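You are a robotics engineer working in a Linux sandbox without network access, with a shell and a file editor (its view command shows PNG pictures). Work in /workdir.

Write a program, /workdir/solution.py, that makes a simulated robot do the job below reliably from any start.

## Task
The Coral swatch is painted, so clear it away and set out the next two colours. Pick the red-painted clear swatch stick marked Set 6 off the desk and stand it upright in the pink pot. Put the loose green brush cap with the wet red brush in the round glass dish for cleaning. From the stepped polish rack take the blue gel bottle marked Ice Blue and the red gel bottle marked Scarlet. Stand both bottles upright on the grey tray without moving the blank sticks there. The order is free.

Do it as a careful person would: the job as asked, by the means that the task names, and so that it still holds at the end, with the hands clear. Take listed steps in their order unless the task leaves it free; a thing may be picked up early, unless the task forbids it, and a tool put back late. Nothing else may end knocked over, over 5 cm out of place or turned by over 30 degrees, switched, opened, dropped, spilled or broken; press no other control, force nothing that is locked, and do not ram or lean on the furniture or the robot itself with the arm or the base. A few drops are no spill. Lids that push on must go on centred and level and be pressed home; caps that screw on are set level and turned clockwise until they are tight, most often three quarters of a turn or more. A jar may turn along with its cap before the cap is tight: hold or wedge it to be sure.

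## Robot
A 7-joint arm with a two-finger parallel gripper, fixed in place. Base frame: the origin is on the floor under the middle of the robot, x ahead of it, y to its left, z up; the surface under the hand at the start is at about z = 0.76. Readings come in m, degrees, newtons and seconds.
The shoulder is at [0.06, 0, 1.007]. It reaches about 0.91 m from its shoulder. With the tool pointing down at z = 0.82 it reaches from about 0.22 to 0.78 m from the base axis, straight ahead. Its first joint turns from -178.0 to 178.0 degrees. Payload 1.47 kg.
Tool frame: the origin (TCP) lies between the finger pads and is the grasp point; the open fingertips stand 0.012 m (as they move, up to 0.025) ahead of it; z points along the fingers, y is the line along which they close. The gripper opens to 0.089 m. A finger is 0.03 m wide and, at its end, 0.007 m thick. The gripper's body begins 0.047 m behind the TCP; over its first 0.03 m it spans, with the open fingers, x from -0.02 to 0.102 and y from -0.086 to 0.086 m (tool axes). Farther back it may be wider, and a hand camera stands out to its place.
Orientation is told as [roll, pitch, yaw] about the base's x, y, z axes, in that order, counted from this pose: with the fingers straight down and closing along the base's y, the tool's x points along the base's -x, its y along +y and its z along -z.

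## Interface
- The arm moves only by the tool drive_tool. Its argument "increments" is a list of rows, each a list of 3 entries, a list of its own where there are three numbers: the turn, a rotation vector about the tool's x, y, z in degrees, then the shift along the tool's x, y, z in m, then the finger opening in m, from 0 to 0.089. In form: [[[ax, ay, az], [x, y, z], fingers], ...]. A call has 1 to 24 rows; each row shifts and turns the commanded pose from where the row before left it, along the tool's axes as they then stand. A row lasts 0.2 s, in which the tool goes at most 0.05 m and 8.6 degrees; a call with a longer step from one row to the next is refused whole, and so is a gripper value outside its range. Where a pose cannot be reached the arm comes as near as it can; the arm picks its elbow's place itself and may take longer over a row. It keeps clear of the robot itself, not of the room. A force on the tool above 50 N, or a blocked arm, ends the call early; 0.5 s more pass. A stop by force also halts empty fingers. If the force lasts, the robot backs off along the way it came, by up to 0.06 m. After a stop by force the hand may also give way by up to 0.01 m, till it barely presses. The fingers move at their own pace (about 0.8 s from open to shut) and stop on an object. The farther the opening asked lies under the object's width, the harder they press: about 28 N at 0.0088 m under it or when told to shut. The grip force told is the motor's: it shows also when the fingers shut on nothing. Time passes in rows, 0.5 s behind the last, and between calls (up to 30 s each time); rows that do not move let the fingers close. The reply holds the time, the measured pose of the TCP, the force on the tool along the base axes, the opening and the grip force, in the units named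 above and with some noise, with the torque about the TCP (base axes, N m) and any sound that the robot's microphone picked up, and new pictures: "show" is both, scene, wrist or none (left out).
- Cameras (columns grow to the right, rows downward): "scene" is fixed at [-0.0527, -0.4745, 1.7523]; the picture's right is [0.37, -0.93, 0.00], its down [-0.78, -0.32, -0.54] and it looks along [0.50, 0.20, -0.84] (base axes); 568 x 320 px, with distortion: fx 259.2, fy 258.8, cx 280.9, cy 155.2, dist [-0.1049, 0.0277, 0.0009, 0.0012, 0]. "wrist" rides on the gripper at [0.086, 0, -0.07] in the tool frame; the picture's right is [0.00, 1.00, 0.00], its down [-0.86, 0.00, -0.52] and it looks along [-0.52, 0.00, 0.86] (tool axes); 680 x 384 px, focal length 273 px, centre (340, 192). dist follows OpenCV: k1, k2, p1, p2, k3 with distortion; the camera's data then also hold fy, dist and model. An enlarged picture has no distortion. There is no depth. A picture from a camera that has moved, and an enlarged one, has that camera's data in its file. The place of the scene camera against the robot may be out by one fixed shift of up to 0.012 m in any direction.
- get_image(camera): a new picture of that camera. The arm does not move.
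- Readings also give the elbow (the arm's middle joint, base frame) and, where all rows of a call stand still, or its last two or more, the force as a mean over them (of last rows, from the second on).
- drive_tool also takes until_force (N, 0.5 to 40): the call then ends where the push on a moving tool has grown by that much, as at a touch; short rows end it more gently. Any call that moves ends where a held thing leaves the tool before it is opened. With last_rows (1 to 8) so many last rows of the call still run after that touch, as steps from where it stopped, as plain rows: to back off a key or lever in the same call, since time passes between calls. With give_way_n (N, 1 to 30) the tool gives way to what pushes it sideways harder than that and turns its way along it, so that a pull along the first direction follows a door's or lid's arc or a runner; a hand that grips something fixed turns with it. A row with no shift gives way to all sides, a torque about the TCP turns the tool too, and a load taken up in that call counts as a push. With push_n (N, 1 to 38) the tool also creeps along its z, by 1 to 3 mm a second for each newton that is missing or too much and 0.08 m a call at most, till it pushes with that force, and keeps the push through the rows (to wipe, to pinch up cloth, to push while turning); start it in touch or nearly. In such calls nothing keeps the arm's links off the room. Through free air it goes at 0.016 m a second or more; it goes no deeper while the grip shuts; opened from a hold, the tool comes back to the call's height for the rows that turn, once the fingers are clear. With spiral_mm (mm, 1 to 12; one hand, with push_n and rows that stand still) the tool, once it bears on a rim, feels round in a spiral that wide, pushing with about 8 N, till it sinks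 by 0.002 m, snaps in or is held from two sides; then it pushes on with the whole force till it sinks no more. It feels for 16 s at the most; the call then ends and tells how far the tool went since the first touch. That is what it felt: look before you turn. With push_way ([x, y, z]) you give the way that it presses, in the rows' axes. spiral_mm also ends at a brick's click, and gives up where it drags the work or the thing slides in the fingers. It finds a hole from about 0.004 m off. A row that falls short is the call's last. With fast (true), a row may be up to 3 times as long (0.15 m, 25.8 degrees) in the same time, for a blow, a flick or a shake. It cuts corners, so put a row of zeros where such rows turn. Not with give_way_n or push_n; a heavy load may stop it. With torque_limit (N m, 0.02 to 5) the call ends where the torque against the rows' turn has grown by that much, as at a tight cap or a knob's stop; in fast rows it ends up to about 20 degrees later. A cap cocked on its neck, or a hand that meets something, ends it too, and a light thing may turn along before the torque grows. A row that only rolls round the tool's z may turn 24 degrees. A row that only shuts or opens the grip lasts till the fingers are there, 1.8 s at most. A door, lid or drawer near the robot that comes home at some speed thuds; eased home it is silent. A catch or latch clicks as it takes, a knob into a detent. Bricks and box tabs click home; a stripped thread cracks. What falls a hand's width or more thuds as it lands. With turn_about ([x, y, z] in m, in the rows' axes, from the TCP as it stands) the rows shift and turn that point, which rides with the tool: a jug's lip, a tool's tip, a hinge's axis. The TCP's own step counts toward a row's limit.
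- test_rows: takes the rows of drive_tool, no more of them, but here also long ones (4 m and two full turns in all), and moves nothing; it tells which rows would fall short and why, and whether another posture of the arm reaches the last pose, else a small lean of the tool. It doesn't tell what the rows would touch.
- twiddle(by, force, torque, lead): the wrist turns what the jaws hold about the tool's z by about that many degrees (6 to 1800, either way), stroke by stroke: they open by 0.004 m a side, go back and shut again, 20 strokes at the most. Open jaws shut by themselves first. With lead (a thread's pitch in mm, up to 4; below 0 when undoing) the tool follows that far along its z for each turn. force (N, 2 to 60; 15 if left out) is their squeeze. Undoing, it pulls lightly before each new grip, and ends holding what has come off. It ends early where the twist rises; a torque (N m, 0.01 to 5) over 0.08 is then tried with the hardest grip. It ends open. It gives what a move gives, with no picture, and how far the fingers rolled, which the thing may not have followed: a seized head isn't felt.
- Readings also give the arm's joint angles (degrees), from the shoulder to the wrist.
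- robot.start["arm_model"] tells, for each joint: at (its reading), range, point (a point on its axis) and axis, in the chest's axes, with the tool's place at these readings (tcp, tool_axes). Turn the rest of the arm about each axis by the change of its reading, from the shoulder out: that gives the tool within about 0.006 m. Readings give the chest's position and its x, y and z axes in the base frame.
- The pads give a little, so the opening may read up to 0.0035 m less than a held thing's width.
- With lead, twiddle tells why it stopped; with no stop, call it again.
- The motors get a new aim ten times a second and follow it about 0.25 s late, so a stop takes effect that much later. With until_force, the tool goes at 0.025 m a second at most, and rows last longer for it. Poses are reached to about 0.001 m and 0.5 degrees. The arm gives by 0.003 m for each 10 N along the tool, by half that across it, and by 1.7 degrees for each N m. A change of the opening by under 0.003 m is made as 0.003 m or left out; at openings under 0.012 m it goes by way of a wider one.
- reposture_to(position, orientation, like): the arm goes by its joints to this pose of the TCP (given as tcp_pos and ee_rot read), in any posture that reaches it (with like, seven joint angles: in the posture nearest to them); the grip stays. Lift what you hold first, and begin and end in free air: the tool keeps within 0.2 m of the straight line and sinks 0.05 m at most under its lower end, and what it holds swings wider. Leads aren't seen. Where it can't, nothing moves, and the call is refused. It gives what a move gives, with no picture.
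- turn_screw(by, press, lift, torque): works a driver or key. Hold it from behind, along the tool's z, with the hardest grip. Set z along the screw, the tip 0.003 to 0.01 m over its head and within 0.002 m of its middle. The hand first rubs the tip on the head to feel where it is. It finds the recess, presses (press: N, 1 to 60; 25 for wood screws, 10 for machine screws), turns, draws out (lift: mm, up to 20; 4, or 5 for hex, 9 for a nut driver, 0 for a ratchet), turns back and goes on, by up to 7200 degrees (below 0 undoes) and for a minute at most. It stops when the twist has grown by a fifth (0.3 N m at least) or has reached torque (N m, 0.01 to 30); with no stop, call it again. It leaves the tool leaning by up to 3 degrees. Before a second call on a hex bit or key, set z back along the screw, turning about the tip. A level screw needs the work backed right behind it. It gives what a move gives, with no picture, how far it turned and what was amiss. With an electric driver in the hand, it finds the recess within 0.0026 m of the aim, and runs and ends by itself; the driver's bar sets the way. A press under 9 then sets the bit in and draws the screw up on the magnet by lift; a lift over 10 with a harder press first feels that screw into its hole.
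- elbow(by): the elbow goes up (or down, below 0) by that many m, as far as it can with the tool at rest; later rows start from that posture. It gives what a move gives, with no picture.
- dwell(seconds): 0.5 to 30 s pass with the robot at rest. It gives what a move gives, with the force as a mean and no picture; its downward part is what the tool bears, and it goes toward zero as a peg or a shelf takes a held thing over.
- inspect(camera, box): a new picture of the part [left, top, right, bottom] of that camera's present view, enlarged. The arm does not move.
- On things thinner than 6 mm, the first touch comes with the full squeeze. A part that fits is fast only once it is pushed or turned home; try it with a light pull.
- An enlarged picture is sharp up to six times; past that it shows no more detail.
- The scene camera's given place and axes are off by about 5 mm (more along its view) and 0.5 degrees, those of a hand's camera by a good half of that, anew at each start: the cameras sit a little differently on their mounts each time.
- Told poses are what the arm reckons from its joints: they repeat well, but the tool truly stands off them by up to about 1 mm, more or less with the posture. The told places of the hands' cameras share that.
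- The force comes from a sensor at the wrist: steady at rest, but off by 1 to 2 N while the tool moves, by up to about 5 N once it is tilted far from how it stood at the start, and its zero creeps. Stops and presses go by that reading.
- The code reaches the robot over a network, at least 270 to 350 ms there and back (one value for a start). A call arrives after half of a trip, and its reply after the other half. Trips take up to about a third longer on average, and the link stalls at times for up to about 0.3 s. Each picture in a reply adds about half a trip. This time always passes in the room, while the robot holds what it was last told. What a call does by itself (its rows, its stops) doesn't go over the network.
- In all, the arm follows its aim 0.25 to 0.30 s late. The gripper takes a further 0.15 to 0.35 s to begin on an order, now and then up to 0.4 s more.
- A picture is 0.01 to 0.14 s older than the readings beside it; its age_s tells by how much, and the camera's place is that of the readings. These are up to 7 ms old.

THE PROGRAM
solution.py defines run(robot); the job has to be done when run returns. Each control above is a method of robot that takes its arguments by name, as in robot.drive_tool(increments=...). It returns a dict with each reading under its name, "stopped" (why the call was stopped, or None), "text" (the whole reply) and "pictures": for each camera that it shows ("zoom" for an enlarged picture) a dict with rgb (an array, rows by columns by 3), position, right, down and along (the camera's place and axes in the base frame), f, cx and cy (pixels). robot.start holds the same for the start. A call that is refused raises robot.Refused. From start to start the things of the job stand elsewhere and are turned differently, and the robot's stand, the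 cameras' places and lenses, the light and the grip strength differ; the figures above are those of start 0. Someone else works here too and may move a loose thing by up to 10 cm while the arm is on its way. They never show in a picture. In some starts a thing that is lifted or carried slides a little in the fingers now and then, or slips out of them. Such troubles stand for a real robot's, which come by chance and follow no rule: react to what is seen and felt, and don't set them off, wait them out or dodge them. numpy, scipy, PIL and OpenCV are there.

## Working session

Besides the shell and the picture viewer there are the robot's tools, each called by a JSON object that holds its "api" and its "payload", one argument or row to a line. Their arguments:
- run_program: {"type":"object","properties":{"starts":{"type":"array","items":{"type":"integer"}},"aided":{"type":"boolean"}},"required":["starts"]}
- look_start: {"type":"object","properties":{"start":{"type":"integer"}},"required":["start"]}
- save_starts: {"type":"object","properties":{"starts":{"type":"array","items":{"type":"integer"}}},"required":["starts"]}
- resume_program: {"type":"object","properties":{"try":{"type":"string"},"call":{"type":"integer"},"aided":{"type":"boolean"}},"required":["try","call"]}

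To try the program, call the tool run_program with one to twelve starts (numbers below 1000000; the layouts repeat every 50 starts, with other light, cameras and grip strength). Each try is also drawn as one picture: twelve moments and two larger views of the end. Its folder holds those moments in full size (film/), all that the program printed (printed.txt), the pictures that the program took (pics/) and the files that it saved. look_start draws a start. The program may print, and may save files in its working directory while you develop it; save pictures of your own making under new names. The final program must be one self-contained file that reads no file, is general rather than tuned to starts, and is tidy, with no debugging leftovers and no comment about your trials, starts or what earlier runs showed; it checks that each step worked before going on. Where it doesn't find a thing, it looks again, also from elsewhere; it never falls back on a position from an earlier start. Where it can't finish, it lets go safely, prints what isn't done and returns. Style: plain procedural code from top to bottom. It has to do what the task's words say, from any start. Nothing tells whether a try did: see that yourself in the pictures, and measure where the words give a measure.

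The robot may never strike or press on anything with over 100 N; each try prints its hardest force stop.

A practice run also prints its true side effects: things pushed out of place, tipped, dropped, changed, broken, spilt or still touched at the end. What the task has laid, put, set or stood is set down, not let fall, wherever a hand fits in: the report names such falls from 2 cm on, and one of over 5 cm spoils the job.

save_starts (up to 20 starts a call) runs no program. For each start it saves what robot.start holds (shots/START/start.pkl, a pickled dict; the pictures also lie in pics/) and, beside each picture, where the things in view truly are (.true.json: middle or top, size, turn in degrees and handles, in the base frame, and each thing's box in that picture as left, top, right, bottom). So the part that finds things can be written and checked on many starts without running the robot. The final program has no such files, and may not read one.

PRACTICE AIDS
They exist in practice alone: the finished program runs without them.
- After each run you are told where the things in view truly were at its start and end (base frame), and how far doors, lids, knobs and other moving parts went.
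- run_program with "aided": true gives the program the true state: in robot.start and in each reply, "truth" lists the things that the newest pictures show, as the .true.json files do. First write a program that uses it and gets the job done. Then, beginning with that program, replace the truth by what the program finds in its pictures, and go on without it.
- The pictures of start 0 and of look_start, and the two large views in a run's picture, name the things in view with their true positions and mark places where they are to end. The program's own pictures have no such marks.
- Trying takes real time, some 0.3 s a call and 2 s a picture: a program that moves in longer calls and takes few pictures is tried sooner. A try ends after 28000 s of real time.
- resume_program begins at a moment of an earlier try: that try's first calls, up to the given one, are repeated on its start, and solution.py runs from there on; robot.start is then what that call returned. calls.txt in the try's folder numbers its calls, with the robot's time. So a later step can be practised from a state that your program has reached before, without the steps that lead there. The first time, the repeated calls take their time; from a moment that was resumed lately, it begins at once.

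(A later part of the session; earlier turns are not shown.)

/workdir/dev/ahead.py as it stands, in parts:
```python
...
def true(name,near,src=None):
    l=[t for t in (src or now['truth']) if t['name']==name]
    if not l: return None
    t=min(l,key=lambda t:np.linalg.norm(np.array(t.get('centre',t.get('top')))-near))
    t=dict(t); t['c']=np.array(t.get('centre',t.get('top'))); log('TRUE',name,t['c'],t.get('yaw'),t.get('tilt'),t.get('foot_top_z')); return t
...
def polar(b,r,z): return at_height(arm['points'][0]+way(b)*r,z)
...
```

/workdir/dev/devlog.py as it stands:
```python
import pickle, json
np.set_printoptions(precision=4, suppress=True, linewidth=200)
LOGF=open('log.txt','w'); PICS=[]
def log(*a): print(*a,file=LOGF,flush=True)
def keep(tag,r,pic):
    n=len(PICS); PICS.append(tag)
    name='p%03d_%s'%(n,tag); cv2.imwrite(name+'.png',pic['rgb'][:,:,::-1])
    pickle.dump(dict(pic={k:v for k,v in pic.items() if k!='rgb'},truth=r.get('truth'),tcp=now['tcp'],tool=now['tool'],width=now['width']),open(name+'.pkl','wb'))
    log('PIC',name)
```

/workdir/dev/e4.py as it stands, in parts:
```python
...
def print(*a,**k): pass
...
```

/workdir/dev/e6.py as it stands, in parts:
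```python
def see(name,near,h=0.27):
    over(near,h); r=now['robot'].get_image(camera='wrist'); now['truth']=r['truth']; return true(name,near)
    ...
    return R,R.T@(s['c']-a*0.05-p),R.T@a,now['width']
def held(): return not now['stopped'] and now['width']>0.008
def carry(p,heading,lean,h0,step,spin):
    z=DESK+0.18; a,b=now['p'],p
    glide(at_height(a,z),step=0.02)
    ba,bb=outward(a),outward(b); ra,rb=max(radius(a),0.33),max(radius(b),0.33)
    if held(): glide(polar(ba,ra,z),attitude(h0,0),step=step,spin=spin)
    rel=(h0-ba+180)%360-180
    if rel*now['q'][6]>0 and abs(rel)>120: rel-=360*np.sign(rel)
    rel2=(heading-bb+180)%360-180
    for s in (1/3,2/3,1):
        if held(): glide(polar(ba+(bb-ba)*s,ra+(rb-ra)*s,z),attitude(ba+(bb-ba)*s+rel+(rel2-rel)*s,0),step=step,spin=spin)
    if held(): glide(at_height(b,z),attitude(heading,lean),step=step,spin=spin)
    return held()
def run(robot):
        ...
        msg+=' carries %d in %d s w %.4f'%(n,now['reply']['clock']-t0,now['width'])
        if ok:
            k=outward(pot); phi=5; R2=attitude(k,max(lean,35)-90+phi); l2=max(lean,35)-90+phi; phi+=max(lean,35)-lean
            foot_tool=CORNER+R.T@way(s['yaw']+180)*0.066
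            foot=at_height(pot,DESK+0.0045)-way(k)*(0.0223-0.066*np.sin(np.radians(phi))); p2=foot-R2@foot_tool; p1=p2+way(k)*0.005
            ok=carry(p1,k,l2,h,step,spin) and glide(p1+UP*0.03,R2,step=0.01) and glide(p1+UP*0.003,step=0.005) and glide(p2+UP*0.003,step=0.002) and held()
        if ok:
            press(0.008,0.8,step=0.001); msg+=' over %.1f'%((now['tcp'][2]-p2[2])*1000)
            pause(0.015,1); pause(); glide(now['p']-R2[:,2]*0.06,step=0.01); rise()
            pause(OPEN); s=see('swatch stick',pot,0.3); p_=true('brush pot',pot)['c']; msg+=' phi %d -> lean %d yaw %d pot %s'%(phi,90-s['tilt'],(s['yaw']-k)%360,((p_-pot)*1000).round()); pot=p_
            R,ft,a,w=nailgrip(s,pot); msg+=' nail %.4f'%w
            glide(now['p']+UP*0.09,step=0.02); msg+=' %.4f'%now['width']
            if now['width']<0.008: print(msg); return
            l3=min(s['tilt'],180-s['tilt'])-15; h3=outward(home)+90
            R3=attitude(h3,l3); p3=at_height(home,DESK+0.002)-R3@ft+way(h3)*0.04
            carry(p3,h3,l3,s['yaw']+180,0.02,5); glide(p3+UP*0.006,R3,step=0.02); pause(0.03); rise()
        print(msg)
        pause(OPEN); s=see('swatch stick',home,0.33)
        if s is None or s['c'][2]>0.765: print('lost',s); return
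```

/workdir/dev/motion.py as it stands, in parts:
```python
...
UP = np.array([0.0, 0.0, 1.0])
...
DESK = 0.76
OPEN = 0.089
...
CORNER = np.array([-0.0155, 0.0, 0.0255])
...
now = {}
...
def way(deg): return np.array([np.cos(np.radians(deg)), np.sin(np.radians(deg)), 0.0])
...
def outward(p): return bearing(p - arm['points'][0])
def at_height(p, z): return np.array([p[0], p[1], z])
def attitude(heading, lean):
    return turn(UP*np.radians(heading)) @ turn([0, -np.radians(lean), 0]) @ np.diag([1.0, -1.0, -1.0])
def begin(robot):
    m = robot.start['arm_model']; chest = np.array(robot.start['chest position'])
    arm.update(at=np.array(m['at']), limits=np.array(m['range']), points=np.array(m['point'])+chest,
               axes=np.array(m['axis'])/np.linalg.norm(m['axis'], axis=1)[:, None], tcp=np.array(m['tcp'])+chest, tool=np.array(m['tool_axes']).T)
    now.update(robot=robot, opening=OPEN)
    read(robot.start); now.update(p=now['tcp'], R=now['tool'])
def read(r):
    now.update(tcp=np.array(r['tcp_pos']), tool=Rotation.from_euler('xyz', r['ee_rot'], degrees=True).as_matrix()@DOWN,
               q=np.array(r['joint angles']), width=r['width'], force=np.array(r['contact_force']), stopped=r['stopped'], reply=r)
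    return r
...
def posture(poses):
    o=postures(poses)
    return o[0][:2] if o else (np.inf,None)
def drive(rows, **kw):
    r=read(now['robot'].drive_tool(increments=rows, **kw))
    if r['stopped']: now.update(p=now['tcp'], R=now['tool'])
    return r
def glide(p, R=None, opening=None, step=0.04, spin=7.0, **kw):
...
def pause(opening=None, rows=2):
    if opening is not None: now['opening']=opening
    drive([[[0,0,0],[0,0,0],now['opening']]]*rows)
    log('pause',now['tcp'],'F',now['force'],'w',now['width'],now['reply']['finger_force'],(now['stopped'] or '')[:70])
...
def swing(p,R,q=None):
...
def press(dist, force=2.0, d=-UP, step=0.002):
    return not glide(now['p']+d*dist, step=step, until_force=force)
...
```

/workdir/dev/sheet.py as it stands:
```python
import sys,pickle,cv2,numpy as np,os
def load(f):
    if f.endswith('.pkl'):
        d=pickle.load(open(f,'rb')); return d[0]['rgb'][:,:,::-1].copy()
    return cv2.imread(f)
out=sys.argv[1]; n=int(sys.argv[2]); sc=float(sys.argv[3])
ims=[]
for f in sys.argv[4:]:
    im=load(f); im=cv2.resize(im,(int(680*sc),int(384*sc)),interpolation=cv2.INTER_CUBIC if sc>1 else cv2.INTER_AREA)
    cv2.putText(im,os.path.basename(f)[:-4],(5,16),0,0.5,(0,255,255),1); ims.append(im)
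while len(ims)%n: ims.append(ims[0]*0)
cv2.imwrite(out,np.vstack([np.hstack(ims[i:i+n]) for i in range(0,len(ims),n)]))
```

{"api": "run_program", "payload": {
  "starts": [60,51],
  "aided": true
}}

```text
start 60: the program ran to its end; ended at 165 s after 84 calls; force stops 0; side effects: swatch was dropped, not set down; picture: runs/014_start60/film.png
truly, at the start (base frame, m): swatch stick middle [0.364, -0.278, 0.762], turned -86.0 degrees; brush pot middle [0.406, 0.204, 0.798], turned 160.0 degrees; swatch tray top [0.58, -0.595, 0.763], turned -90.0 degrees; gel polish bottle middle [0.908, 0.138, 0.817], turned -106.0 degrees; brush cap middle [0.566, -0.336, 0.768], turned 16.0 degrees; glass dish middle [0.315, -0.556, 0.775], turned 14.0 degrees; gel polish bottle middle [0.541, -0.232, 0.78], turned 44.0 degrees; marker cap middle [0.517, -0.112, 0.766], turned 17.0 degrees; marker pen middle [0.501, -0.061, 0.766], turned 17.0 degrees; gel polish box lid middle [0.614, -0.058, 0.779], turned to -0.0 degrees (shut 0.0, open 150.0); gel polish box middle [0.616, -0.057, 0.769], turned -72.0 degrees
truly, at the end (base frame, m): swatch tray top [0.58, -0.595, 0.763], turned -90.0 degrees; gel polish bottle middle [0.908, 0.138, 0.817], turned -106.0 degrees; brush cap middle [0.566, -0.336, 0.768], turned 16.0 degrees; glass dish middle [0.315, -0.556, 0.775], turned 14.0 degrees; gel polish bottle middle [0.541, -0.232, 0.78], turned 44.0 degrees; marker cap middle [0.517, -0.112, 0.766], turned 17.0 degrees; marker pen middle [0.501, -0.061, 0.766], turned 17.0 degrees; gel polish box lid middle [0.614, -0.058, 0.779], turned to -0.0 degrees (shut 0.0, open 150.0); brush cap middle [0.646, -0.421, 0.794], turned -89.0 degrees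; gel polish box middle [0.616, -0.057, 0.769], turned -72.0 degrees; business card middle [0.667, -0.346, 0.76], turned -120.0 degrees; base coat bottle middle [0.646, -0.421, 0.78], turned -89.0 degrees; brush cap middle [0.673, -0.42, 0.794], turned 3.0 degrees; top coat bottle middle [0.673, -0.42, 0.78], turned 3.0 degrees; swatch stick middle [0.718, -0.143, 0.772], turned 19.0 degrees; mixing cup middle [0.679, -0.039, 0.768], turned -90.0 degrees
truly, parts that move: gel polish box lid turns from 0 (shut) to 150 (open) degrees: -0 at the start, -0 to -0 on the way, -0 at the end; ten second key slides from 0 (shut) to 2 (open) mm: -0 at the start, -0 to -0 on the way, -0 at the end; low heat key slides from 0 (shut) to 2 (open) mm: -0 at the start, -0 to -0 on the way, -0 at the end; thirty second key slides from 0 (shut) to 2 (open) mm: -0 at the start, -0 to -0 on the way, -0 at the end; sixty second key slides from 0 (shut) to 2 (open) mm: -0 at the start, -0 to -0 on the way, -0 at the end
lean 45 deep 0.0020 shut 0.005 spin 2 flip 0 F 5.4 w 0.0048 carries 0 in 0 s w 0.0053
lean 30 deep 0.0020 shut 0.005 spin 2 flip 0 F 5.9 w 0.0092 carries 0 in 0 s w 0.0004
lean 45 deep 0.0035 shut 0.005 spin 2 flip 0 F 8.7 w 0.0101 carries 0 in 5 s w 0.0053
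lean 30 deep 0.0035 shut 0.005 spin 2 flip 0 F 8.0 w 0.0097 carries 0 in 0 s w 0.0000
lean 45 deep 0.0020 shut 0.005 spin 5 flip 0 F 5.3 w 0.0101 carries 0 in 15 s w 0.0013
lost {'name': 'swatch stick', 'centre': [0.718, -0.143, 0.772], 'size': [0.1, 0.01, 0.003], 'yaw': 19.0, 'tilt': 0, 'foot_top_z': [0.77, 0.774], 'c': array([ 0.718, -0.143,  0.772])}

start 51: the program ran to its end; ended at 1080 s after 451 calls; force stops 0; side effects: none; picture: runs/014_start51/film.png
truly, at the start (base frame, m): swatch stick middle [0.25, -0.305, 0.762], turned -113.0 degrees; brush pot middle [0.312, 0.091, 0.798], turned -99.0 degrees; gel polish bottle middle [0.84, 0.179, 0.785], turned -121.0 degrees; swatch tray top [0.58, -0.595, 0.763], turned -90.0 degrees; gel polish bottle middle [0.908, 0.138, 0.817], turned -106.0 degrees; brush cap middle [0.566, -0.336, 0.768], turned 16.0 degrees; glass dish middle [0.338, -0.572, 0.775], turned -35.0 degrees; gel polish bottle middle [0.511, -0.25, 0.78], turned -3.0 degrees
truly, at the end (base frame, m): swatch stick middle [0.376, -0.267, 0.762], turned -129.0 degrees; brush pot middle [0.316, 0.092, 0.798], turned -101.0 degrees; gel polish bottle middle [0.84, 0.179, 0.785], turned -121.0 degrees; swatch tray top [0.58, -0.595, 0.763], turned -90.0 degrees; gel polish bottle middle [0.908, 0.138, 0.817], turned -106.0 degrees; brush cap middle [0.566, -0.336, 0.768], turned 16.0 degrees; glass dish middle [0.338, -0.572, 0.775], turned -35.0 degrees; gel polish bottle middle [0.511, -0.25, 0.78], turned -3.0 degrees; marker cap middle [0.517, -0.112, 0.766], turned 17.0 degrees; marker pen middle [0.501, -0.061, 0.766], turned 17.0 degrees; gel polish box lid middle [0.614, -0.058, 0.779], turned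 to -0.0 degrees (shut 0.0, open 150.0); brush cap middle [0.646, -0.421, 0.794], turned -89.0 degrees; gel polish box middle [0.616, -0.057, 0.769], turned -72.0 degrees; business card middle [0.667, -0.346, 0.76], turned -120.0 degrees; base coat bottle middle [0.646, -0.421, 0.78], turned -89.0 degrees; brush cap middle [0.673, -0.42, 0.794], turned 3.0 degrees
truly, parts that move: gel polish box lid turns from 0 (shut) to 150 (open) degrees: -0 at the start, -0 to -0 on the way, -0 at the end; ten second key slides from 0 (shut) to 2 (open) mm: -0 at the start, -0 to -0 on the way, -0 at the end; low heat key slides from 0 (shut) to 2 (open) mm: -0 at the start, -0 to -0 on the way, -0 at the end; thirty second key slides from 0 (shut) to 2 (open) mm: -0 at the start, -0 to -0 on the way, -0 at the end; nail tip case lid turns from 0 (shut) to 115 (open) degrees: -0 at the start, -0 to -0 on the way, -0 at the end
lean 45 deep 0.0020 shut 0.005 spin 2 flip 0 F 5.8 w 0.0100 carries 4 in 88 s w 0.0104 over 0.7 phi 5 -> lean 12 yaw 196 pot [0. 0. 0.] nail 0.0100 0.0096
lean 30 deep 0.0020 shut 0.005 spin 2 flip 0 F 4.8 w 0.0044 carries 0 in 0 s w 0.0044
lean 45 deep 0.0035 shut 0.005 spin 2 flip 0 F 7.5 w 0.0100 carries 4 in 87 s w 0.0100 over -0.2 phi 5 -> lean 13 yaw 186 pot [1. 0. 0.] nail 0.0100 0.0100
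lean 30 deep 0.0035 shut 0.005 spin 2 flip 0 F 7.6 w 0.0092 carries 4 in 85 s w 0.0092
lean 45 deep 0.0020 shut 0.005 spin 5 flip 0 F 7.6 w 0.0100 carries 4 in 49 s w 0.0100 over -1.1 phi 5 -> lean 12 yaw 196 pot [0. 0. 0.] nail 0.0100 0.0100
lean 38 deep 0.0030 shut 0.005 spin 5 flip 0 F 7.3 w 0.0096 carries 4 in 50 s w 0.0096 over -0.6 phi 5 -> lean 10 yaw 185 pot [3. 1. 0.] nail 0.0100 0.0100
lean 45 deep 0.0020 shut 0.000 spin 2 flip 0 F 5.2 w 0.0000 carries 0 in 0 s w 0.0000
lean 45 deep 0.0020 shut 0.008 spin 2 flip 0 F 5.2 w 0.0100 carries 4 in 88 s w 0.0100 over 1.2 phi 5 -> lean 14 yaw 199 pot [0. 0. 0.] nail 0.0104 0.0104
```

```bash
cd /workdir && cat > dev/e7.py <<'E'
def quick(name,near):
    r=now['robot'].get_image(camera='wrist'); now['truth']=r['truth']; return true(name,near)
def held(): return not now['stopped'] and now['width']>0.007
def run(robot):
    begin(robot); seen=list(robot.start['truth'])
    swing(polar(-35,0.38,1.04),attitude(-35,15)); seen+=robot.get_image(camera='wrist')['truth']
    s=true('swatch stick',np.array([0.3,-0.25,0.76]),seen); home=s['c']
    P=[(l,d,sh,al) for sh,al in ((0.008,0.016),(0.005,0.016)) for l in (45,58,68,32) for d in (0.002,0.005)]+[(45,0.009,0.008,0.016),(58,0.009,0.008,0.016),(45,0.003,0.008,-0.01),(45,0.003,0.008,-0.04),(15,0.005,0.008,0.016),(0,0.005,0.008,0.016),(45,0.002,0.009,0.016),(58,0.003,0.009,0.016)]
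    first=True
    for lean,deep,shut,along in P:
        g=at_height(s['c'],DESK)+way(s['yaw'])*along
        R=attitude(s['yaw']+180,lean); p=g-R@CORNER
        if first: swing(at_height(p,0.92),R,posture([(at_height(p,0.92),R),(p,R)])[1]); first=False
        glide(p+UP*0.03,R,0.02); glide(p+UP*0.004); press(0.012); z0=now['tcp'][2]-p[2]
        glide(now['p']-UP*deep); f=now['force'][2]; z1=now['tcp'][2]-p[2]; pause(shut,1); pause(); w=now['width']; ff=now['reply']['finger_force']
        glide(at_height(now['p'],p[2]+0.006),step=0.003); w1=now['width']
        msg='lean %d deep %.0f shut %.0f al %.0f flip %d | z %.1f %.1f F %.0f grip %.0f w %.1f %.1f'%(lean,deep*1e3,shut*1e3,along*1e3,s['tilt']>90,z0*1e3,z1*1e3,f,ff,w*1e3,w1*1e3)
        if held(): pause(rows=24); pause(rows=24); msg+=' still %.1f'%(now['width']*1e3)
        n=0; d=R.T@way(outward(p))*0.045
        while held() and n<6:
            rows=[[[0,0,0],(d*k).tolist(),shut] for k in (1,1,-1,-1)*6]
            drive(rows); n+=1; msg+=' %.1f'%(now['width']*1e3)
        print(msg,'| shakes',n,'HELD' if held() else 'lost')
        if held(): glide(at_height(now['p'],p[2]+0.001))
        pause(0.03,1); R=attitude(s['yaw']+180,35); glide(at_height(home,0.86),R); s=quick('swatch stick',home)
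        if s is None or s['c'][2]>0.765 or np.linalg.norm(s['c']-home)>0.15: print('lost',s); return
E
cat dev/motion.py dev/devlog.py dev/ahead.py dev/e7.py > solution.py
```

```text
(no output)
```

{"api": "run_program", "payload": {
  "starts": [60],
  "aided": true
}}

```text
start 60: the program ran to its end; ended at 73 s after 37 calls; force stops 0; side effects: none; picture: runs/015_start60/film.png
truly, at the start (base frame, m): swatch stick middle [0.364, -0.278, 0.762], turned -86.0 degrees; brush pot middle [0.406, 0.204, 0.798], turned 160.0 degrees; swatch tray top [0.58, -0.595, 0.763], turned -90.0 degrees; gel polish bottle middle [0.908, 0.138, 0.817], turned -106.0 degrees; brush cap middle [0.566, -0.336, 0.768], turned 16.0 degrees; glass dish middle [0.315, -0.556, 0.775], turned 14.0 degrees; gel polish bottle middle [0.541, -0.232, 0.78], turned 44.0 degrees; marker cap middle [0.517, -0.112, 0.766], turned 17.0 degrees; marker pen middle [0.501, -0.061, 0.766], turned 17.0 degrees; gel polish box lid middle [0.614, -0.058, 0.779], turned to -0.0 degrees (shut 0.0, open 150.0); gel polish box middle [0.616, -0.057, 0.769], turned -72.0 degrees
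truly, at the end (base frame, m): brush pot middle [0.406, 0.204, 0.798], turned 160.0 degrees; swatch tray top [0.58, -0.595, 0.763], turned -90.0 degrees; gel polish bottle middle [0.908, 0.138, 0.817], turned -106.0 degrees; brush cap middle [0.566, -0.336, 0.768], turned 16.0 degrees; glass dish middle [0.315, -0.556, 0.775], turned 14.0 degrees; gel polish bottle middle [0.541, -0.232, 0.78], turned 44.0 degrees; brush cap middle [0.646, -0.421, 0.794], turned -89.0 degrees; base coat bottle middle [0.646, -0.421, 0.78], turned -89.0 degrees; business card middle [0.667, -0.346, 0.76], turned -120.0 degrees; brush cap middle [0.673, -0.42, 0.794], turned 3.0 degrees; top coat bottle middle [0.673, -0.42, 0.78], turned 3.0 degrees; business card middle [0.72, -0.378, 0.76], turned -138.0 degrees; swatch tray middle [0.58, -0.595, 0.764], turned -90.0 degrees; oil brush cap middle [0.754, -0.353, 0.803], turned -70.0 degrees; cuticle oil bottle middle [0.754, -0.354, 0.786], turned -70.0 degrees; gel polish box lid middle [0.614, -0.058, 0.779], turned to -0.0 degrees (shut 0.0, open 150.0)
truly, parts that move: gel polish box lid turns from 0 (shut) to 150 (open) degrees: -0 at the start, -0 to -0 on the way, -0 at the end; ten second key slides from 0 (shut) to 2 (open) mm: -0 at the start, -0 to -0 on the way, -0 at the end; low heat key slides from 0 (shut) to 2 (open) mm: -0 at the start, -0 to -0 on the way, -0 at the end
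lean 45 deep 2 shut 8 al 16 flip 0 | z -0.8 -0.9 F 5 grip 18 w 10.1 10.5 still 10.1 7.6 | shakes 1 lost
lean 45 deep 5 shut 8 al 16 flip 0 | z -1.0 -1.1 F 12 grip 18 w 10.1 10.1 still 10.1 10.1 10.1 10.1 10.1 10.1 10.1 | shakes 6 HELD
lost None
```

```bash
cd /workdir && ls runs/015_start60/pics runs/015_start60/film; tail -8 runs/015_start60/log.txt | cut -c1-170; python dev/sheet.py /tmp/m.png 3 0.8 $(ls runs/015_start60/pics/*wrist.png | tail -3)
```

```text
runs/015_start60/film:
00_0s.png
01_5s.png
02_11s.png
03_27s.png
04_32s.png
05_39s.png
06_44s.png
07_50s.png
08_55s.png
09_67s.png
10_72s.png
11_73s.png

runs/015_start60/pics:
000_scene.json
000_scene.png
000_wrist.json
000_wrist.png
003_wrist.json
003_wrist.png
024_wrist.json
024_wrist.png
049_wrist.json
049_wrist.png
pause [ 0.4113 -0.3497  0.7877] F [-1.8  2.  11.5] w 0.0101 18.7 
pause [ 0.4113 -0.3498  0.7877] F [-1.9  1.5 11.3] w 0.0101 18.5 
glide [ 0.4096 -0.3492  0.795 ] err [-0.4 -0.3 -0.2] 0.3 q [ -80.   52.   33.   82.    3.   87. -139.] F [0.  0.4 0.6] w 0.0101 18.4 t 49.6 
pause [ 0.41   -0.3489  0.7951] F [0.2 0.4 0.4] w 0.0101 18.5 
pause [ 0.41   -0.3489  0.7951] F [0.1 0.3 0.4] w 0.0101 17.7 
glide [ 0.4096 -0.3492  0.79  ] err [-61.6  60.6  -0. ] 0.3 q [ -63.   80.   30.   26.    0.  111. -136.] F [0.1 0.3 0.3] w 0.0101 18.3 t 69.0 
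pause [ 0.4714 -0.4098  0.79  ] F [0.  0.3 0.2] w 0.0296 0.0 
glide [ 0.364 -0.278  0.86 ] err [-61.9  61.4  -0.2] 0.3 q [ -79.   38.   34.   91.    4.   82. -136.] F [ 0.  -0.1  0.8] w 0.03 0.0 t 72.4 
```

View /tmp/m.png

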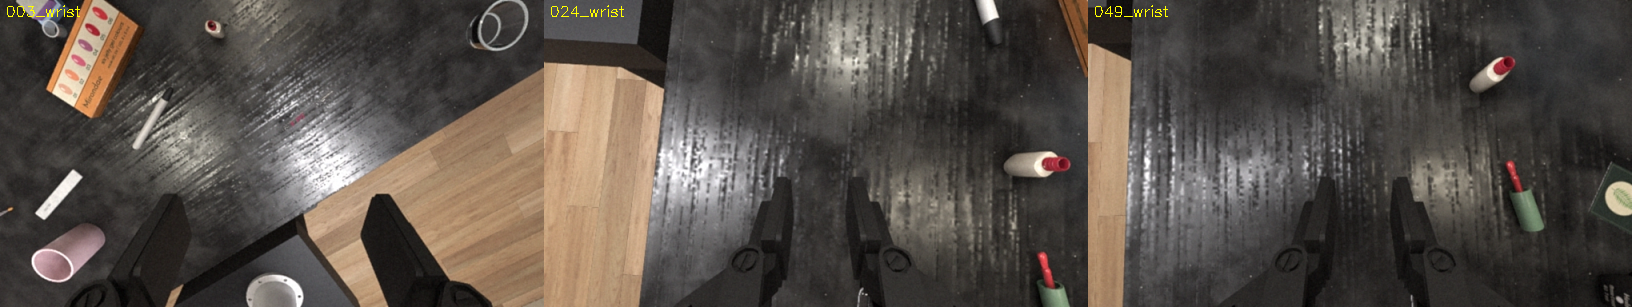

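```bash
cd /workdir && python - <<'E'
s=open('dev/e7.py').read()
s=s.replace("""            rows=[[[0,0,0],(d*k).tolist(),shut] for k in (1,1,-1,-1)*6]
            drive(rows); n+=1;""","""            rows=[[[0,0,0],(d*k).tolist(),shut] for k in (-1,1)*12]
            drive(rows); now.update(p=now['tcp'],R=now['tool']); n+=1;""")
s=s.replace("        if held(): pause(rows=24); pause(rows=24); msg+=' still %.1f'%(now['width']*1e3)\n","""        R=attitude(outward(home)+120,lean); p=at_height(home,DESK)-R@CORNER
        if held(): glide(p+UP*0.006,R,step=0.008,spin=2)
        if held(): pause(rows=24); msg+=' still %.1f'%(now['width']*1e3)
""")
s=s.replace("pause(0.03,1); R=attitude(s['yaw']+180,35); glide(at_height(home,0.86),R); s=quick('swatch stick',home)","pause(0.03,1); here=now['tcp']+R@CORNER; R=attitude(outward(home)+120,40); glide(at_height(here,0.90),R,OPEN); s=quick('swatch stick',home)")
s=s.replace("home=s['c']","home=np.array([0.35,-0.26,DESK])")
s=s.replace("        if first: swing","        if True: swing").replace("at_height(p,0.92)","at_height(p,0.88)")
open('dev/e7.py','w').write(s)
E
cat dev/motion.py dev/devlog.py dev/ahead.py dev/e7.py > solution.py
```

```text
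(no output)
```

{"api": "run_program", "payload": {
  "starts": [60],
  "aided": true
}}

```text
start 60: the program ran to its end; ended at 789 s after 377 calls; force stops 0; side effects: none; picture: runs/016_start60/film.png
truly, at the start (base frame, m): swatch stick middle [0.364, -0.278, 0.762], turned -86.0 degrees; brush pot middle [0.406, 0.204, 0.798], turned 160.0 degrees; swatch tray top [0.58, -0.595, 0.763], turned -90.0 degrees; gel polish bottle middle [0.908, 0.138, 0.817], turned -106.0 degrees; brush cap middle [0.566, -0.336, 0.768], turned 16.0 degrees; glass dish middle [0.315, -0.556, 0.775], turned 14.0 degrees; gel polish bottle middle [0.541, -0.232, 0.78], turned 44.0 degrees; marker cap middle [0.517, -0.112, 0.766], turned 17.0 degrees; marker pen middle [0.501, -0.061, 0.766], turned 17.0 degrees; gel polish box lid middle [0.614, -0.058, 0.779], turned to -0.0 degrees (shut 0.0, open 150.0); gel polish box middle [0.616, -0.057, 0.769], turned -72.0 degrees
truly, at the end (base frame, m): swatch stick middle [0.345, -0.235, 0.762], turned -103.0 degrees; brush pot middle [0.406, 0.204, 0.798], turned 160.0 degrees; swatch tray top [0.58, -0.595, 0.763], turned -90.0 degrees; gel polish bottle middle [0.908, 0.138, 0.817], turned -106.0 degrees; brush cap middle [0.566, -0.336, 0.768], turned 16.0 degrees; glass dish middle [0.315, -0.556, 0.775], turned 14.0 degrees; gel polish bottle middle [0.541, -0.232, 0.78], turned 44.0 degrees; marker cap middle [0.517, -0.112, 0.766], turned 17.0 degrees; marker pen middle [0.501, -0.061, 0.766], turned 17.0 degrees; gel polish box lid middle [0.614, -0.058, 0.779], turned to -0.0 degrees (shut 0.0, open 150.0); brush cap middle [0.646, -0.421, 0.794], turned -89.0 degrees; gel polish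 box middle [0.616, -0.057, 0.769], turned -72.0 degrees; business card middle [0.667, -0.346, 0.76], turned -120.0 degrees; base coat bottle middle [0.646, -0.421, 0.78], turned -89.0 degrees; brush cap middle [0.673, -0.42, 0.794], turned 3.0 degrees; top coat bottle middle [0.673, -0.42, 0.78], turned 3.0 degrees
truly, parts that move: gel polish box lid turns from 0 (shut) to 150 (open) degrees: -0 at the start, -0 to -0 on the way, -0 at the end; ten second key slides from 0 (shut) to 2 (open) mm: -0 at the start, -0 to -0 on the way, -0 at the end; low heat key slides from 0 (shut) to 2 (open) mm: -0 at the start, -0 to -0 on the way, -0 at the end
 F 6 grip 18 w 10.5 10.5 still 10.1 10.5 10.1 10.1 7.6 | shakes 4 lost
lean 45 deep 5 shut 8 al 16 flip 0 | z -0.6 -0.7 F 15 grip 19 w 10.1 10.1 still 10.1 10.1 7.6 | shakes 2 lost
lean 58 deep 2 shut 8 al 16 flip 0 | z -0.7 -0.8 F 6 grip 17 w 10.5 10.5 still 10.5 8.8 | shakes 1 lost
lean 58 deep 5 shut 8 al 16 flip 0 | z -0.6 -0.7 F 15 grip 17 w 10.5 10.5 still 10.5 10.5 8.8 | shakes 2 lost
lean 68 deep 2 shut 8 al 16 flip 0 | z -0.6 -0.7 F 6 grip 19 w 10.5 10.5 still 10.5 10.5 8.8 | shakes 2 lost
lean 68 deep 5 shut 8 al 16 flip 0 | z -0.7 -1.0 F 14 grip 18 w 10.5 10.5 still 10.5 10.5 8.8 | shakes 2 lost
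lean 32 deep 2 shut 8 al 16 flip 0 | z -0.5 -0.5 F 6 grip 18 w 10.1 9.7 | shakes 0 lost
lean 32 deep 5 shut 8 al 16 flip 0 | z -0.6 -0.7 F 14 grip 19 w 9.7 9.7 still 9.7 0.8 | shakes 1 lost
lean 45 deep 2 shut 5 al 16 flip 0 | z -0.7 -0.8 F 6 grip 18 w 10.1 10.1 still 10.1 10.1 9.7 3.6 | shakes 3 lost
lean 45 deep 5 shut 5 al 16 flip 0 | z -0.7 -0.8 F 15 grip 18 w 10.1 10.1 still 10.1 4.0 | shakes 1 lost
lean 58 deep 2 shut 5 al 16 flip 0 | z -0.8 -0.9 F 6 grip 17 w 10.5 10.5 still 10.5 10.5 10.5 4.0 | shakes 3 lost
lean 58 deep 5 shut 5 al 16 flip 0 | z -0.7 -0.8 F 16 grip 17 w 10.5 10.5 still 10.5 10.5 2.3 | shakes 2 lost
lean 68 deep 2 shut 5 al 16 flip 0 | z -0.8 -0.9 F 6 grip 19 w 10.5 10.5 still 10.5 3.6 | shakes 1 lost
lean 68 deep 5 shut 5 al 16 flip 0 | z -0.9 -1.1 F 14 grip 19 w 10.5 2.3 | shakes 0 lost
lean 32 deep 2 shut 5 al 16 flip 0 | z -0.5 -0.6 F 5 grip 0 w 4.4 4.4 | shakes 0 lost
lean 32 deep 5 shut 5 al 16 flip 0 | z -0.6 -0.7 F 13 grip 18 w 9.7 9.7 still 9.7 4.0 | shakes 1 lost
lean 45 deep 9 shut 8 al 16 flip 0 | z -0.6 -0.8 F 29 grip 18 w 10.1 10.1 still 10.1 10.1 8.4 | shakes 2 lost
lean 58 deep 9 shut 8 al 16 flip 0 | z -0.6 -0.8 F 26 grip 18 w 10.5 10.5 still 10.5 10.5 2.3 | shakes 2 lost
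lean 45 deep 3 shut 8 al -10 flip 0 | z -0.6 -0.7 F 9 grip 18 w 10.1 10.1 still 10.1 10.1 3.2 | shakes 2 lost
lean 45 deep 3 shut 8 al -40 flip 0 | z -0.8 -0.9 F 9 grip 19 w 10.1 10.1 still 10.1 9.7 8.8 | shakes 2 lost
lean 15 deep 5 shut 8 al 16 flip 0 | z -0.5 -0.6 F 13 grip 19 w 9.7 10.1 still 10.1 7.6 | shakes 1 lost
lean 0 deep 5 shut 8 al 16 flip 0 | z -0.3 -0.6 F 13 grip 0 w 8.4 8.4 still 8.4 8.4 8.4 8.4 8.4 8.4 8.4 | shakes 6 HELD
lean 45 deep 2 shut 9 al 16 flip 0 | z -0.6 -0.6 F 6 grip 18 w 10.1 10.1 still 10.1 9.7 | shakes 1 lost
lean 58 deep 3 shut 9 al 16 flip 0 | z -0.8 -0.9 F 10 grip 17 w 10.5 10.5 still 10.5 10.1 | shakes 1 lost
```

```bash
cd /workdir && python - <<'E'
s=open('dev/e6.py').read()
a=s.index("    P=[(45"); b=s.index("\n",a)
s=s[:a]+"    P=[(55,0.003,0.008,0.008,2),(45,0.003,0.008,0.008,2),(55,0.003,0.008,0.008,2),(50,0.003,0.008,0.012,3),(45,0.003,0.008,0.012,3),(38,0.003,0.008,0.008,2)]"+s[b:]
s=s.replace("def held(): return not now['stopped'] and now['width']>0.008","def held(): return not now['stopped'] and now['width']>0.0093 and now['reply']['finger_force']>5")
s=s.replace("glide(at_height(a,z),step=0.02)","glide(at_height(a,z),step=step)")
s=s.replace("            pause(0.015,1); pause(); glide(now['p']-R2","            msg+=' ' +(now['stopped'] or 'no touch')[:18]; pause(0.015,1); pause(); glide(now['p']-R2")
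s=s.replace("        print(msg)\n        pause(OPEN); s=see('swatch stick',home,0.33)","        print(msg,now['tcp'].round(2))\n        pause(OPEN); s=see('swatch stick',now['tcp'],0.36)")
s=s.replace("def held(): return not now['stopped']","def held(): return not now['stopped']")
open('dev/e6.py','w').write(s)
E
cat dev/motion.py dev/devlog.py dev/ahead.py dev/e6.py > solution.py
```

```text
(no output)
```

{"api": "run_program", "payload": {
  "starts": [60,10],
  "aided": true
}}

```text
start 60: the program ran to its end; ended at 190 s after 69 calls; force stops 0; side effects: swatch is still touched; picture: runs/017_start60/film.png
truly, at the start (base frame, m): swatch stick middle [0.364, -0.278, 0.762], turned -86.0 degrees; brush pot middle [0.406, 0.204, 0.798], turned 160.0 degrees; swatch tray top [0.58, -0.595, 0.763], turned -90.0 degrees; gel polish bottle middle [0.908, 0.138, 0.817], turned -106.0 degrees; brush cap middle [0.566, -0.336, 0.768], turned 16.0 degrees; glass dish middle [0.315, -0.556, 0.775], turned 14.0 degrees; gel polish bottle middle [0.541, -0.232, 0.78], turned 44.0 degrees; marker cap middle [0.517, -0.112, 0.766], turned 17.0 degrees; marker pen middle [0.501, -0.061, 0.766], turned 17.0 degrees; gel polish box lid middle [0.614, -0.058, 0.779], turned to -0.0 degrees (shut 0.0, open 150.0); gel polish box middle [0.616, -0.057, 0.769], turned -72.0 degrees
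truly, at the end (base frame, m): swatch stick middle [0.387, 0.187, 0.901], turned -131.0 degrees; brush pot middle [0.406, 0.204, 0.798], turned 160.0 degrees; swatch tray top [0.58, -0.595, 0.763], turned -90.0 degrees; gel polish bottle middle [0.908, 0.138, 0.817], turned -106.0 degrees; brush cap middle [0.566, -0.336, 0.768], turned 16.0 degrees; glass dish middle [0.315, -0.556, 0.775], turned 14.0 degrees; emery board middle [0.5, 0.18, 0.762], turned -82.0 degrees; gel brush middle [0.543, 0.34, 0.764], turned -9.0 degrees; marker pen middle [0.501, -0.061, 0.766], turned 17.0 degrees; liner brush middle [0.6, 0.367, 0.764], turned 7.0 degrees; marker cap middle [0.517, -0.112, 0.766], turned 17.0 degrees; gel polish box lid middle [0.614, -0.058, 0.779], turned to -0.0 degrees (shut 0.0, open 150.0); jar lid middle [0.72, 0.15, 0.781], turned -90.0 degrees; nail tip case lid middle [0.719, 0.22, 0.779], turned to -0.0 degrees (shut 0.0, open 115.0); gel polish box middle [0.616, -0.057, 0.769], turned -72.0 degrees; nail tip case middle [0.72, 0.22, 0.769], turned -90.0 degrees
truly, parts that move: gel polish box lid turns from 0 (shut) to 150 (open) degrees: -0 at the start, -0 to -0 on the way, -0 at the end; ten second key slides from 0 (shut) to 2 (open) mm: -0 at the start, -0 to -0 on the way, -0 at the end; low heat key slides from 0 (shut) to 2 (open) mm: -0 at the start, -0 to -0 on the way, -0 at the end; thirty second key slides from 0 (shut) to 2 (open) mm: -0 at the start, -0 to -0 on the way, -0 at the end; sixty second key slides from 0 (shut) to 2 (open) mm: -0 at the start, -0 to -0 on the way, -0 at the end; nail tip case lid turns from 0 (shut) to 115 (open) degrees: -0 at the start, -0 to -0 on the way, -0 at the end
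lean 55 deep 0.0030 shut 0.008 spin 2 flip 0 F 7.9 w 0.0105 carries 4 in 95 s w 0.0105 over 0.1 stopped in row 3:  phi 5 -> lean 12 yaw 199 pot [0. 0. 0.] nail 0.0101 0.0032

start 10: the program ran to its end; ended at 176 s after 93 calls; force stops 0; side effects: none; picture: runs/017_start10/film.png
truly, at the start (base frame, m): swatch stick middle [0.364, -0.278, 0.762], turned -86.0 degrees; brush pot middle [0.406, 0.204, 0.798], turned 160.0 degrees; gel polish bottle middle [0.84, 0.179, 0.785], turned -121.0 degrees; swatch tray top [0.58, -0.595, 0.763], turned -90.0 degrees; gel polish bottle middle [0.908, 0.138, 0.817], turned -106.0 degrees; brush cap middle [0.566, -0.336, 0.768], turned 16.0 degrees; glass dish middle [0.315, -0.556, 0.775], turned 14.0 degrees; marker cap middle [0.517, -0.112, 0.766], turned 17.0 degrees; marker pen middle [0.501, -0.061, 0.766], turned 17.0 degrees; gel polish bottle middle [0.541, -0.232, 0.78], turned 44.0 degrees; gel polish box lid middle [0.614, -0.058, 0.779], turned to -0.0 degrees (shut 0.0, open 150.0); gel polish box middle [0.616, -0.057, 0.769], turned -72.0 degrees; ten second key middle [0.751, -0.162, 0.851], slid to -0.0 (shut 0.0, open 0.002); thirty second key middle [0.766, -0.18, 0.855], slid to -0.0 (shut 0.0, open 0.002); low heat key middle [0.757, -0.222, 0.851], slid to -0.0 (shut 0.0, open 0.002); mixing cup middle [0.679, -0.039, 0.768], turned -90.0 degrees
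truly, at the end (base frame, m): swatch stick middle [0.285, -0.255, 0.762], turned -74.0 degrees; brush pot middle [0.406, 0.204, 0.798], turned 160.0 degrees; gel polish bottle middle [0.84, 0.179, 0.785], turned -121.0 degrees; swatch tray top [0.58, -0.595, 0.763], turned -90.0 degrees; gel polish bottle middle [0.908, 0.138, 0.817], turned -106.0 degrees; brush cap middle [0.566, -0.336, 0.768], turned 16.0 degrees; glass dish middle [0.315, -0.556, 0.775], turned 14.0 degrees; gel polish bottle middle [0.541, -0.232, 0.78], turned 44.0 degrees; marker cap middle [0.517, -0.112, 0.766], turned 17.0 degrees; marker pen middle [0.501, -0.061, 0.766], turned 17.0 degrees; brush cap middle [0.646, -0.421, 0.794], turned -89.0 degrees; base coat bottle middle [0.646, -0.421, 0.78], turned -89.0 degrees; brush cap middle [0.673, -0.42, 0.794], turned 3.0 degrees
truly, parts that move: gel polish box lid turns from 0 (shut) to 150 (open) degrees: -0 at the start, -0 to -0 on the way, -0 at the end; ten second key slides from 0 (shut) to 2 (open) mm: -0 at the start, -0 to -0 on the way, -0 at the end; thirty second key slides from 0 (shut) to 2 (open) mm: -0 at the start, -0 to -0 on the way, -0 at the end; low heat key slides from 0 (shut) to 2 (open) mm: -0 at the start, -0 to -0 on the way, -0 at the end; nail tip case lid turns from 0 (shut) to 115 (open) degrees: -0 at the start, -0 to -0 on the way, -0 at the end
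lean 55 deep 0.0030 shut 0.008 spin 2 flip 0 F 7.1 w 0.0104 carries 0 in 0 s w 0.0104 [ 0.37 -0.31  0.8 ]
lean 45 deep 0.0030 shut 0.008 spin 2 flip 0 F 7.1 w 0.0091 carries 0 in 0 s w 0.0080 [ 0.37 -0.3   0.8 ]
lean 55 deep 0.0030 shut 0.008 spin 2 flip 0 F 8.0 w 0.0104 carries 0 in 0 s w 0.0104 [ 0.29 -0.28  0.8 ]
lean 50 deep 0.0030 shut 0.008 spin 3 flip 0 F 8.5 w 0.0104 carries 0 in 0 s w 0.0104 [ 0.29 -0.28  0.8 ]
lean 45 deep 0.0030 shut 0.008 spin 3 flip 0 F 8.2 w 0.0104 carries 0 in 6 s w 0.0072 [ 0.29 -0.27  0.94]
lean 38 deep 0.0030 shut 0.008 spin 2 flip 0 F 8.5 w 0.0101 carries 0 in 4 s w 0.0101 [ 0.29 -0.28  0.94]
```

```bash
cd /workdir && grep -v "^swing" runs/017_start10/log.txt | sed -e 's/q \[[^]]*\]//' | cut -c1-170 | awk 'NR>=5' | grep -v "0.0887\|0.0883\|0.089" | head -60
```

```text
glide [ 0.366  -0.3059  0.7923] err [ 0.3 -0.1 -0.2] 0.2  F [ 0.2 -0.5 -0.5] w 0.0239 0.1 t 15.8 
glide [ 0.366  -0.3059  0.7803] err [ 0.1  0.1 -6.4] 0.1  F [ 0.  -0.1  0.2] w 0.0239 0.2 t 17.8 stopped in row 6: the force on the tool changed by as much as was aske
glide [ 0.3659 -0.306   0.7837] err [-0.2  0.  -2.9] 0.1  F [-1.3  0.8  7.1] w 0.0243 1.0 t 18.9 
pause [ 0.3663 -0.307   0.7867] F [-0.5 -0.2  6.2] w 0.0104 2.9 
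pause [ 0.3663 -0.307   0.7867] F [-0.6 -0.5  6.3] w 0.0104 4.0 
glide [ 0.3659 -0.306   0.7987] err [-0.1  0.7  0. ] 0.3  F [ 0.1 -0.2 -0.7] w 0.0104 3.4 t 23.8 
TRUE swatch stick [ 0.366 -0.278  0.762] -86.0 0 [0.76, 0.763]
glide [ 0.3676 -0.301   0.794 ] err [-0.2 -0.1  0.1] 0.4  F [ 0.1  0.  -0.2] w 0.0236 0.2 t 40.1 
glide [ 0.3676 -0.301   0.782 ] err [-0.3 -0.1 -6.5] 0.4  F [0.1 0.1 0.2] w 0.0236 0.0 t 42.0 stopped in row 5: the force on the tool changed by as much as was aske
glide [ 0.3679 -0.3009  0.7855] err [-0.3  0.  -2.9] 0.2  F [-1.1  1.   7.1] w 0.0239 0.8 t 43.1 
pause [ 0.3674 -0.3021  0.7883] F [-2.3 -0.4  7.8] w 0.0091 1.5 
pause [ 0.3674 -0.3021  0.7883] F [-2.4 -0.4  7.6] w 0.0091 1.7 
glide [ 0.3679 -0.3009  0.8005] err [-0.2  0.3 -0.6] 0.2  F [ 0.  -0.5 -0.8] w 0.008 0.0 t 52.2 
TRUE swatch stick [ 0.28  -0.253  0.762] -73.0 0 [0.76, 0.763]
glide [ 0.2882 -0.2798  0.7923] err [ 0.4 -0.7  0.5] 0.3  F [ 0.  -0.1 -0.5] w 0.0236 0.0 t 68.5 
glide [ 0.2882 -0.2798  0.7803] err [ 0.6 -0.7 -6.5] 0.3  F [-0.1 -0.6 -0.2] w 0.0236 0.0 t 70.3 stopped in row 5: the force on the tool changed by as much as was aske
glide [ 0.2876 -0.2791  0.7838] err [ 0.   0.  -2.9] 0.2  F [-1.5  0.3  8. ] w 0.0236 0.0 t 71.3 
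pause [ 0.2874 -0.2801  0.7865] F [-2.7  0.   8. ] w 0.0104 3.7 
pause [ 0.2874 -0.2801  0.7865] F [-2.8 -0.3  7.9] w 0.0104 3.2 
glide [ 0.2876 -0.2791  0.7988] err [-0.2 -0.6 -0.2] 0.3  F [ 0.2  0.  -1. ] w 0.0104 3.0 t 76.4 
TRUE swatch stick [ 0.28  -0.252  0.762] -73.0 0 [0.76, 0.763]
glide [ 0.2875 -0.2765  0.7933] err [ 0.2  0.  -0.1] 0.1  F [ 0.2 -0.3 -0.4] w 0.0239 0.2 t 94.0 
glide [ 0.2875 -0.2765  0.7813] err [-0.1  0.3 -6.3] 0.1  F [-0.1 -0.3  0. ] w 0.0239 0.1 t 96.0 stopped in row 6: the force on the tool changed by as much as was aske
glide [ 0.2876 -0.2768  0.7846] err [-0.1  0.  -3. ] 0.2  F [-1.8  0.6  8.5] w 0.0239 0.0 t 97.0 
pause [ 0.2882 -0.2773  0.7876] F [0.3 0.1 7.6] w 0.0104 3.1 
pause [ 0.2882 -0.2773  0.7876] F [0.3 0.1 7.6] w 0.0104 3.1 
glide [ 0.2876 -0.2768  0.7996] err [ 0.1 -0.5  0.1] 0.1  F [ 0.  -0.1 -0.6] w 0.0104 2.5 t 102.2 
TRUE swatch stick [ 0.28  -0.251  0.762] -73.0 0 [0.76, 0.763]
glide [ 0.2867 -0.2731  0.794 ] err [-0.5 -0.6  0.6] 0.4  F [ 0.4  0.  -0.7] w 0.0243 0.0 t 119.4 
glide [ 0.2867 -0.2731  0.782 ] err [ 0.  -0.4 -6.3] 0.4  F [-0.1 -0.1  0. ] w 0.0243 0.3 t 121.3 stopped in row 5: the force on the tool changed by as much as was aske
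glide [ 0.2867 -0.2727  0.7853] err [-0.2 -0.1 -2.9] 0.2  F [-1.2  0.7  8.2] w 0.0243 0.1 t 122.4 
pause [ 0.2872 -0.2735  0.7881] F [-2.9 -0.7  8.4] w 0.0104 4.4 
pause [ 0.2872 -0.2735  0.7881] F [-2.8 -0.6  8.4] w 0.0104 4.8 
glide [ 0.2867 -0.2727  0.8003] err [-0.5 -0.3 -0.6] 0.4  F [ 0.   0.  -0.8] w 0.0104 5.2 t 131.5 
glide [ 0.2867 -0.2727  0.94  ] err [-0.1  0.2 -0.5] 0.3  F [-0.2 -0.5 -0.7] w 0.0104 5.2 t 134.8 
glide [ 0.2867 -0.2727  0.94  ] err [-0.6 -0.2 -0.2] 17.8  F [ 0.1 -0.6  0.3] w 0.0072 0.1 t 137.6 stopped in row 10: the held thing left the tool; the commanded pose is
TRUE swatch stick [ 0.285 -0.256  0.762] -74.0 0 [0.76, 0.763]
glide [ 0.2904 -0.2747  0.7946] err [-0.2 -0.2  0.3] 0.2  F [-0.1  0.1 -0.5] w 0.0243 0.0 t 154.3 
glide [ 0.2904 -0.2747  0.7826] err [-0.1  0.1 -6.5] 0.2  F [-0.1  0.2  0. ] w 0.0243 0.0 t 156.1 stopped in row 5: the force on the tool changed by as much as was aske
glide [ 0.2905 -0.2748  0.7861] err [ 0.   0.1 -2.9] 0.1  F [-2.   1.7  8.5] w 0.0243 0.1 t 157.1 
pause [ 0.2913 -0.276   0.7888] F [-0.1  0.1  7.8] w 0.0101 4.8 
pause [ 0.2913 -0.276   0.7888] F [ 0.  -0.1  7.7] w 0.0101 5.3 
glide [ 0.2905 -0.2748  0.8011] err [ 0.   0.4 -0.2] 0.3  F [-0.1 -0.1 -0.5] w 0.0101 5.2 t 162.0 
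glide [ 0.2905 -0.2748  0.94  ] err [-0.1  1.1  0. ] 0.3  F [ 0.1 -0.1 -0.5] w 0.0101 4.6 t 166.4 
TRUE swatch stick [ 0.285 -0.255  0.762] -74.0 0 [0.76, 0.763]
```

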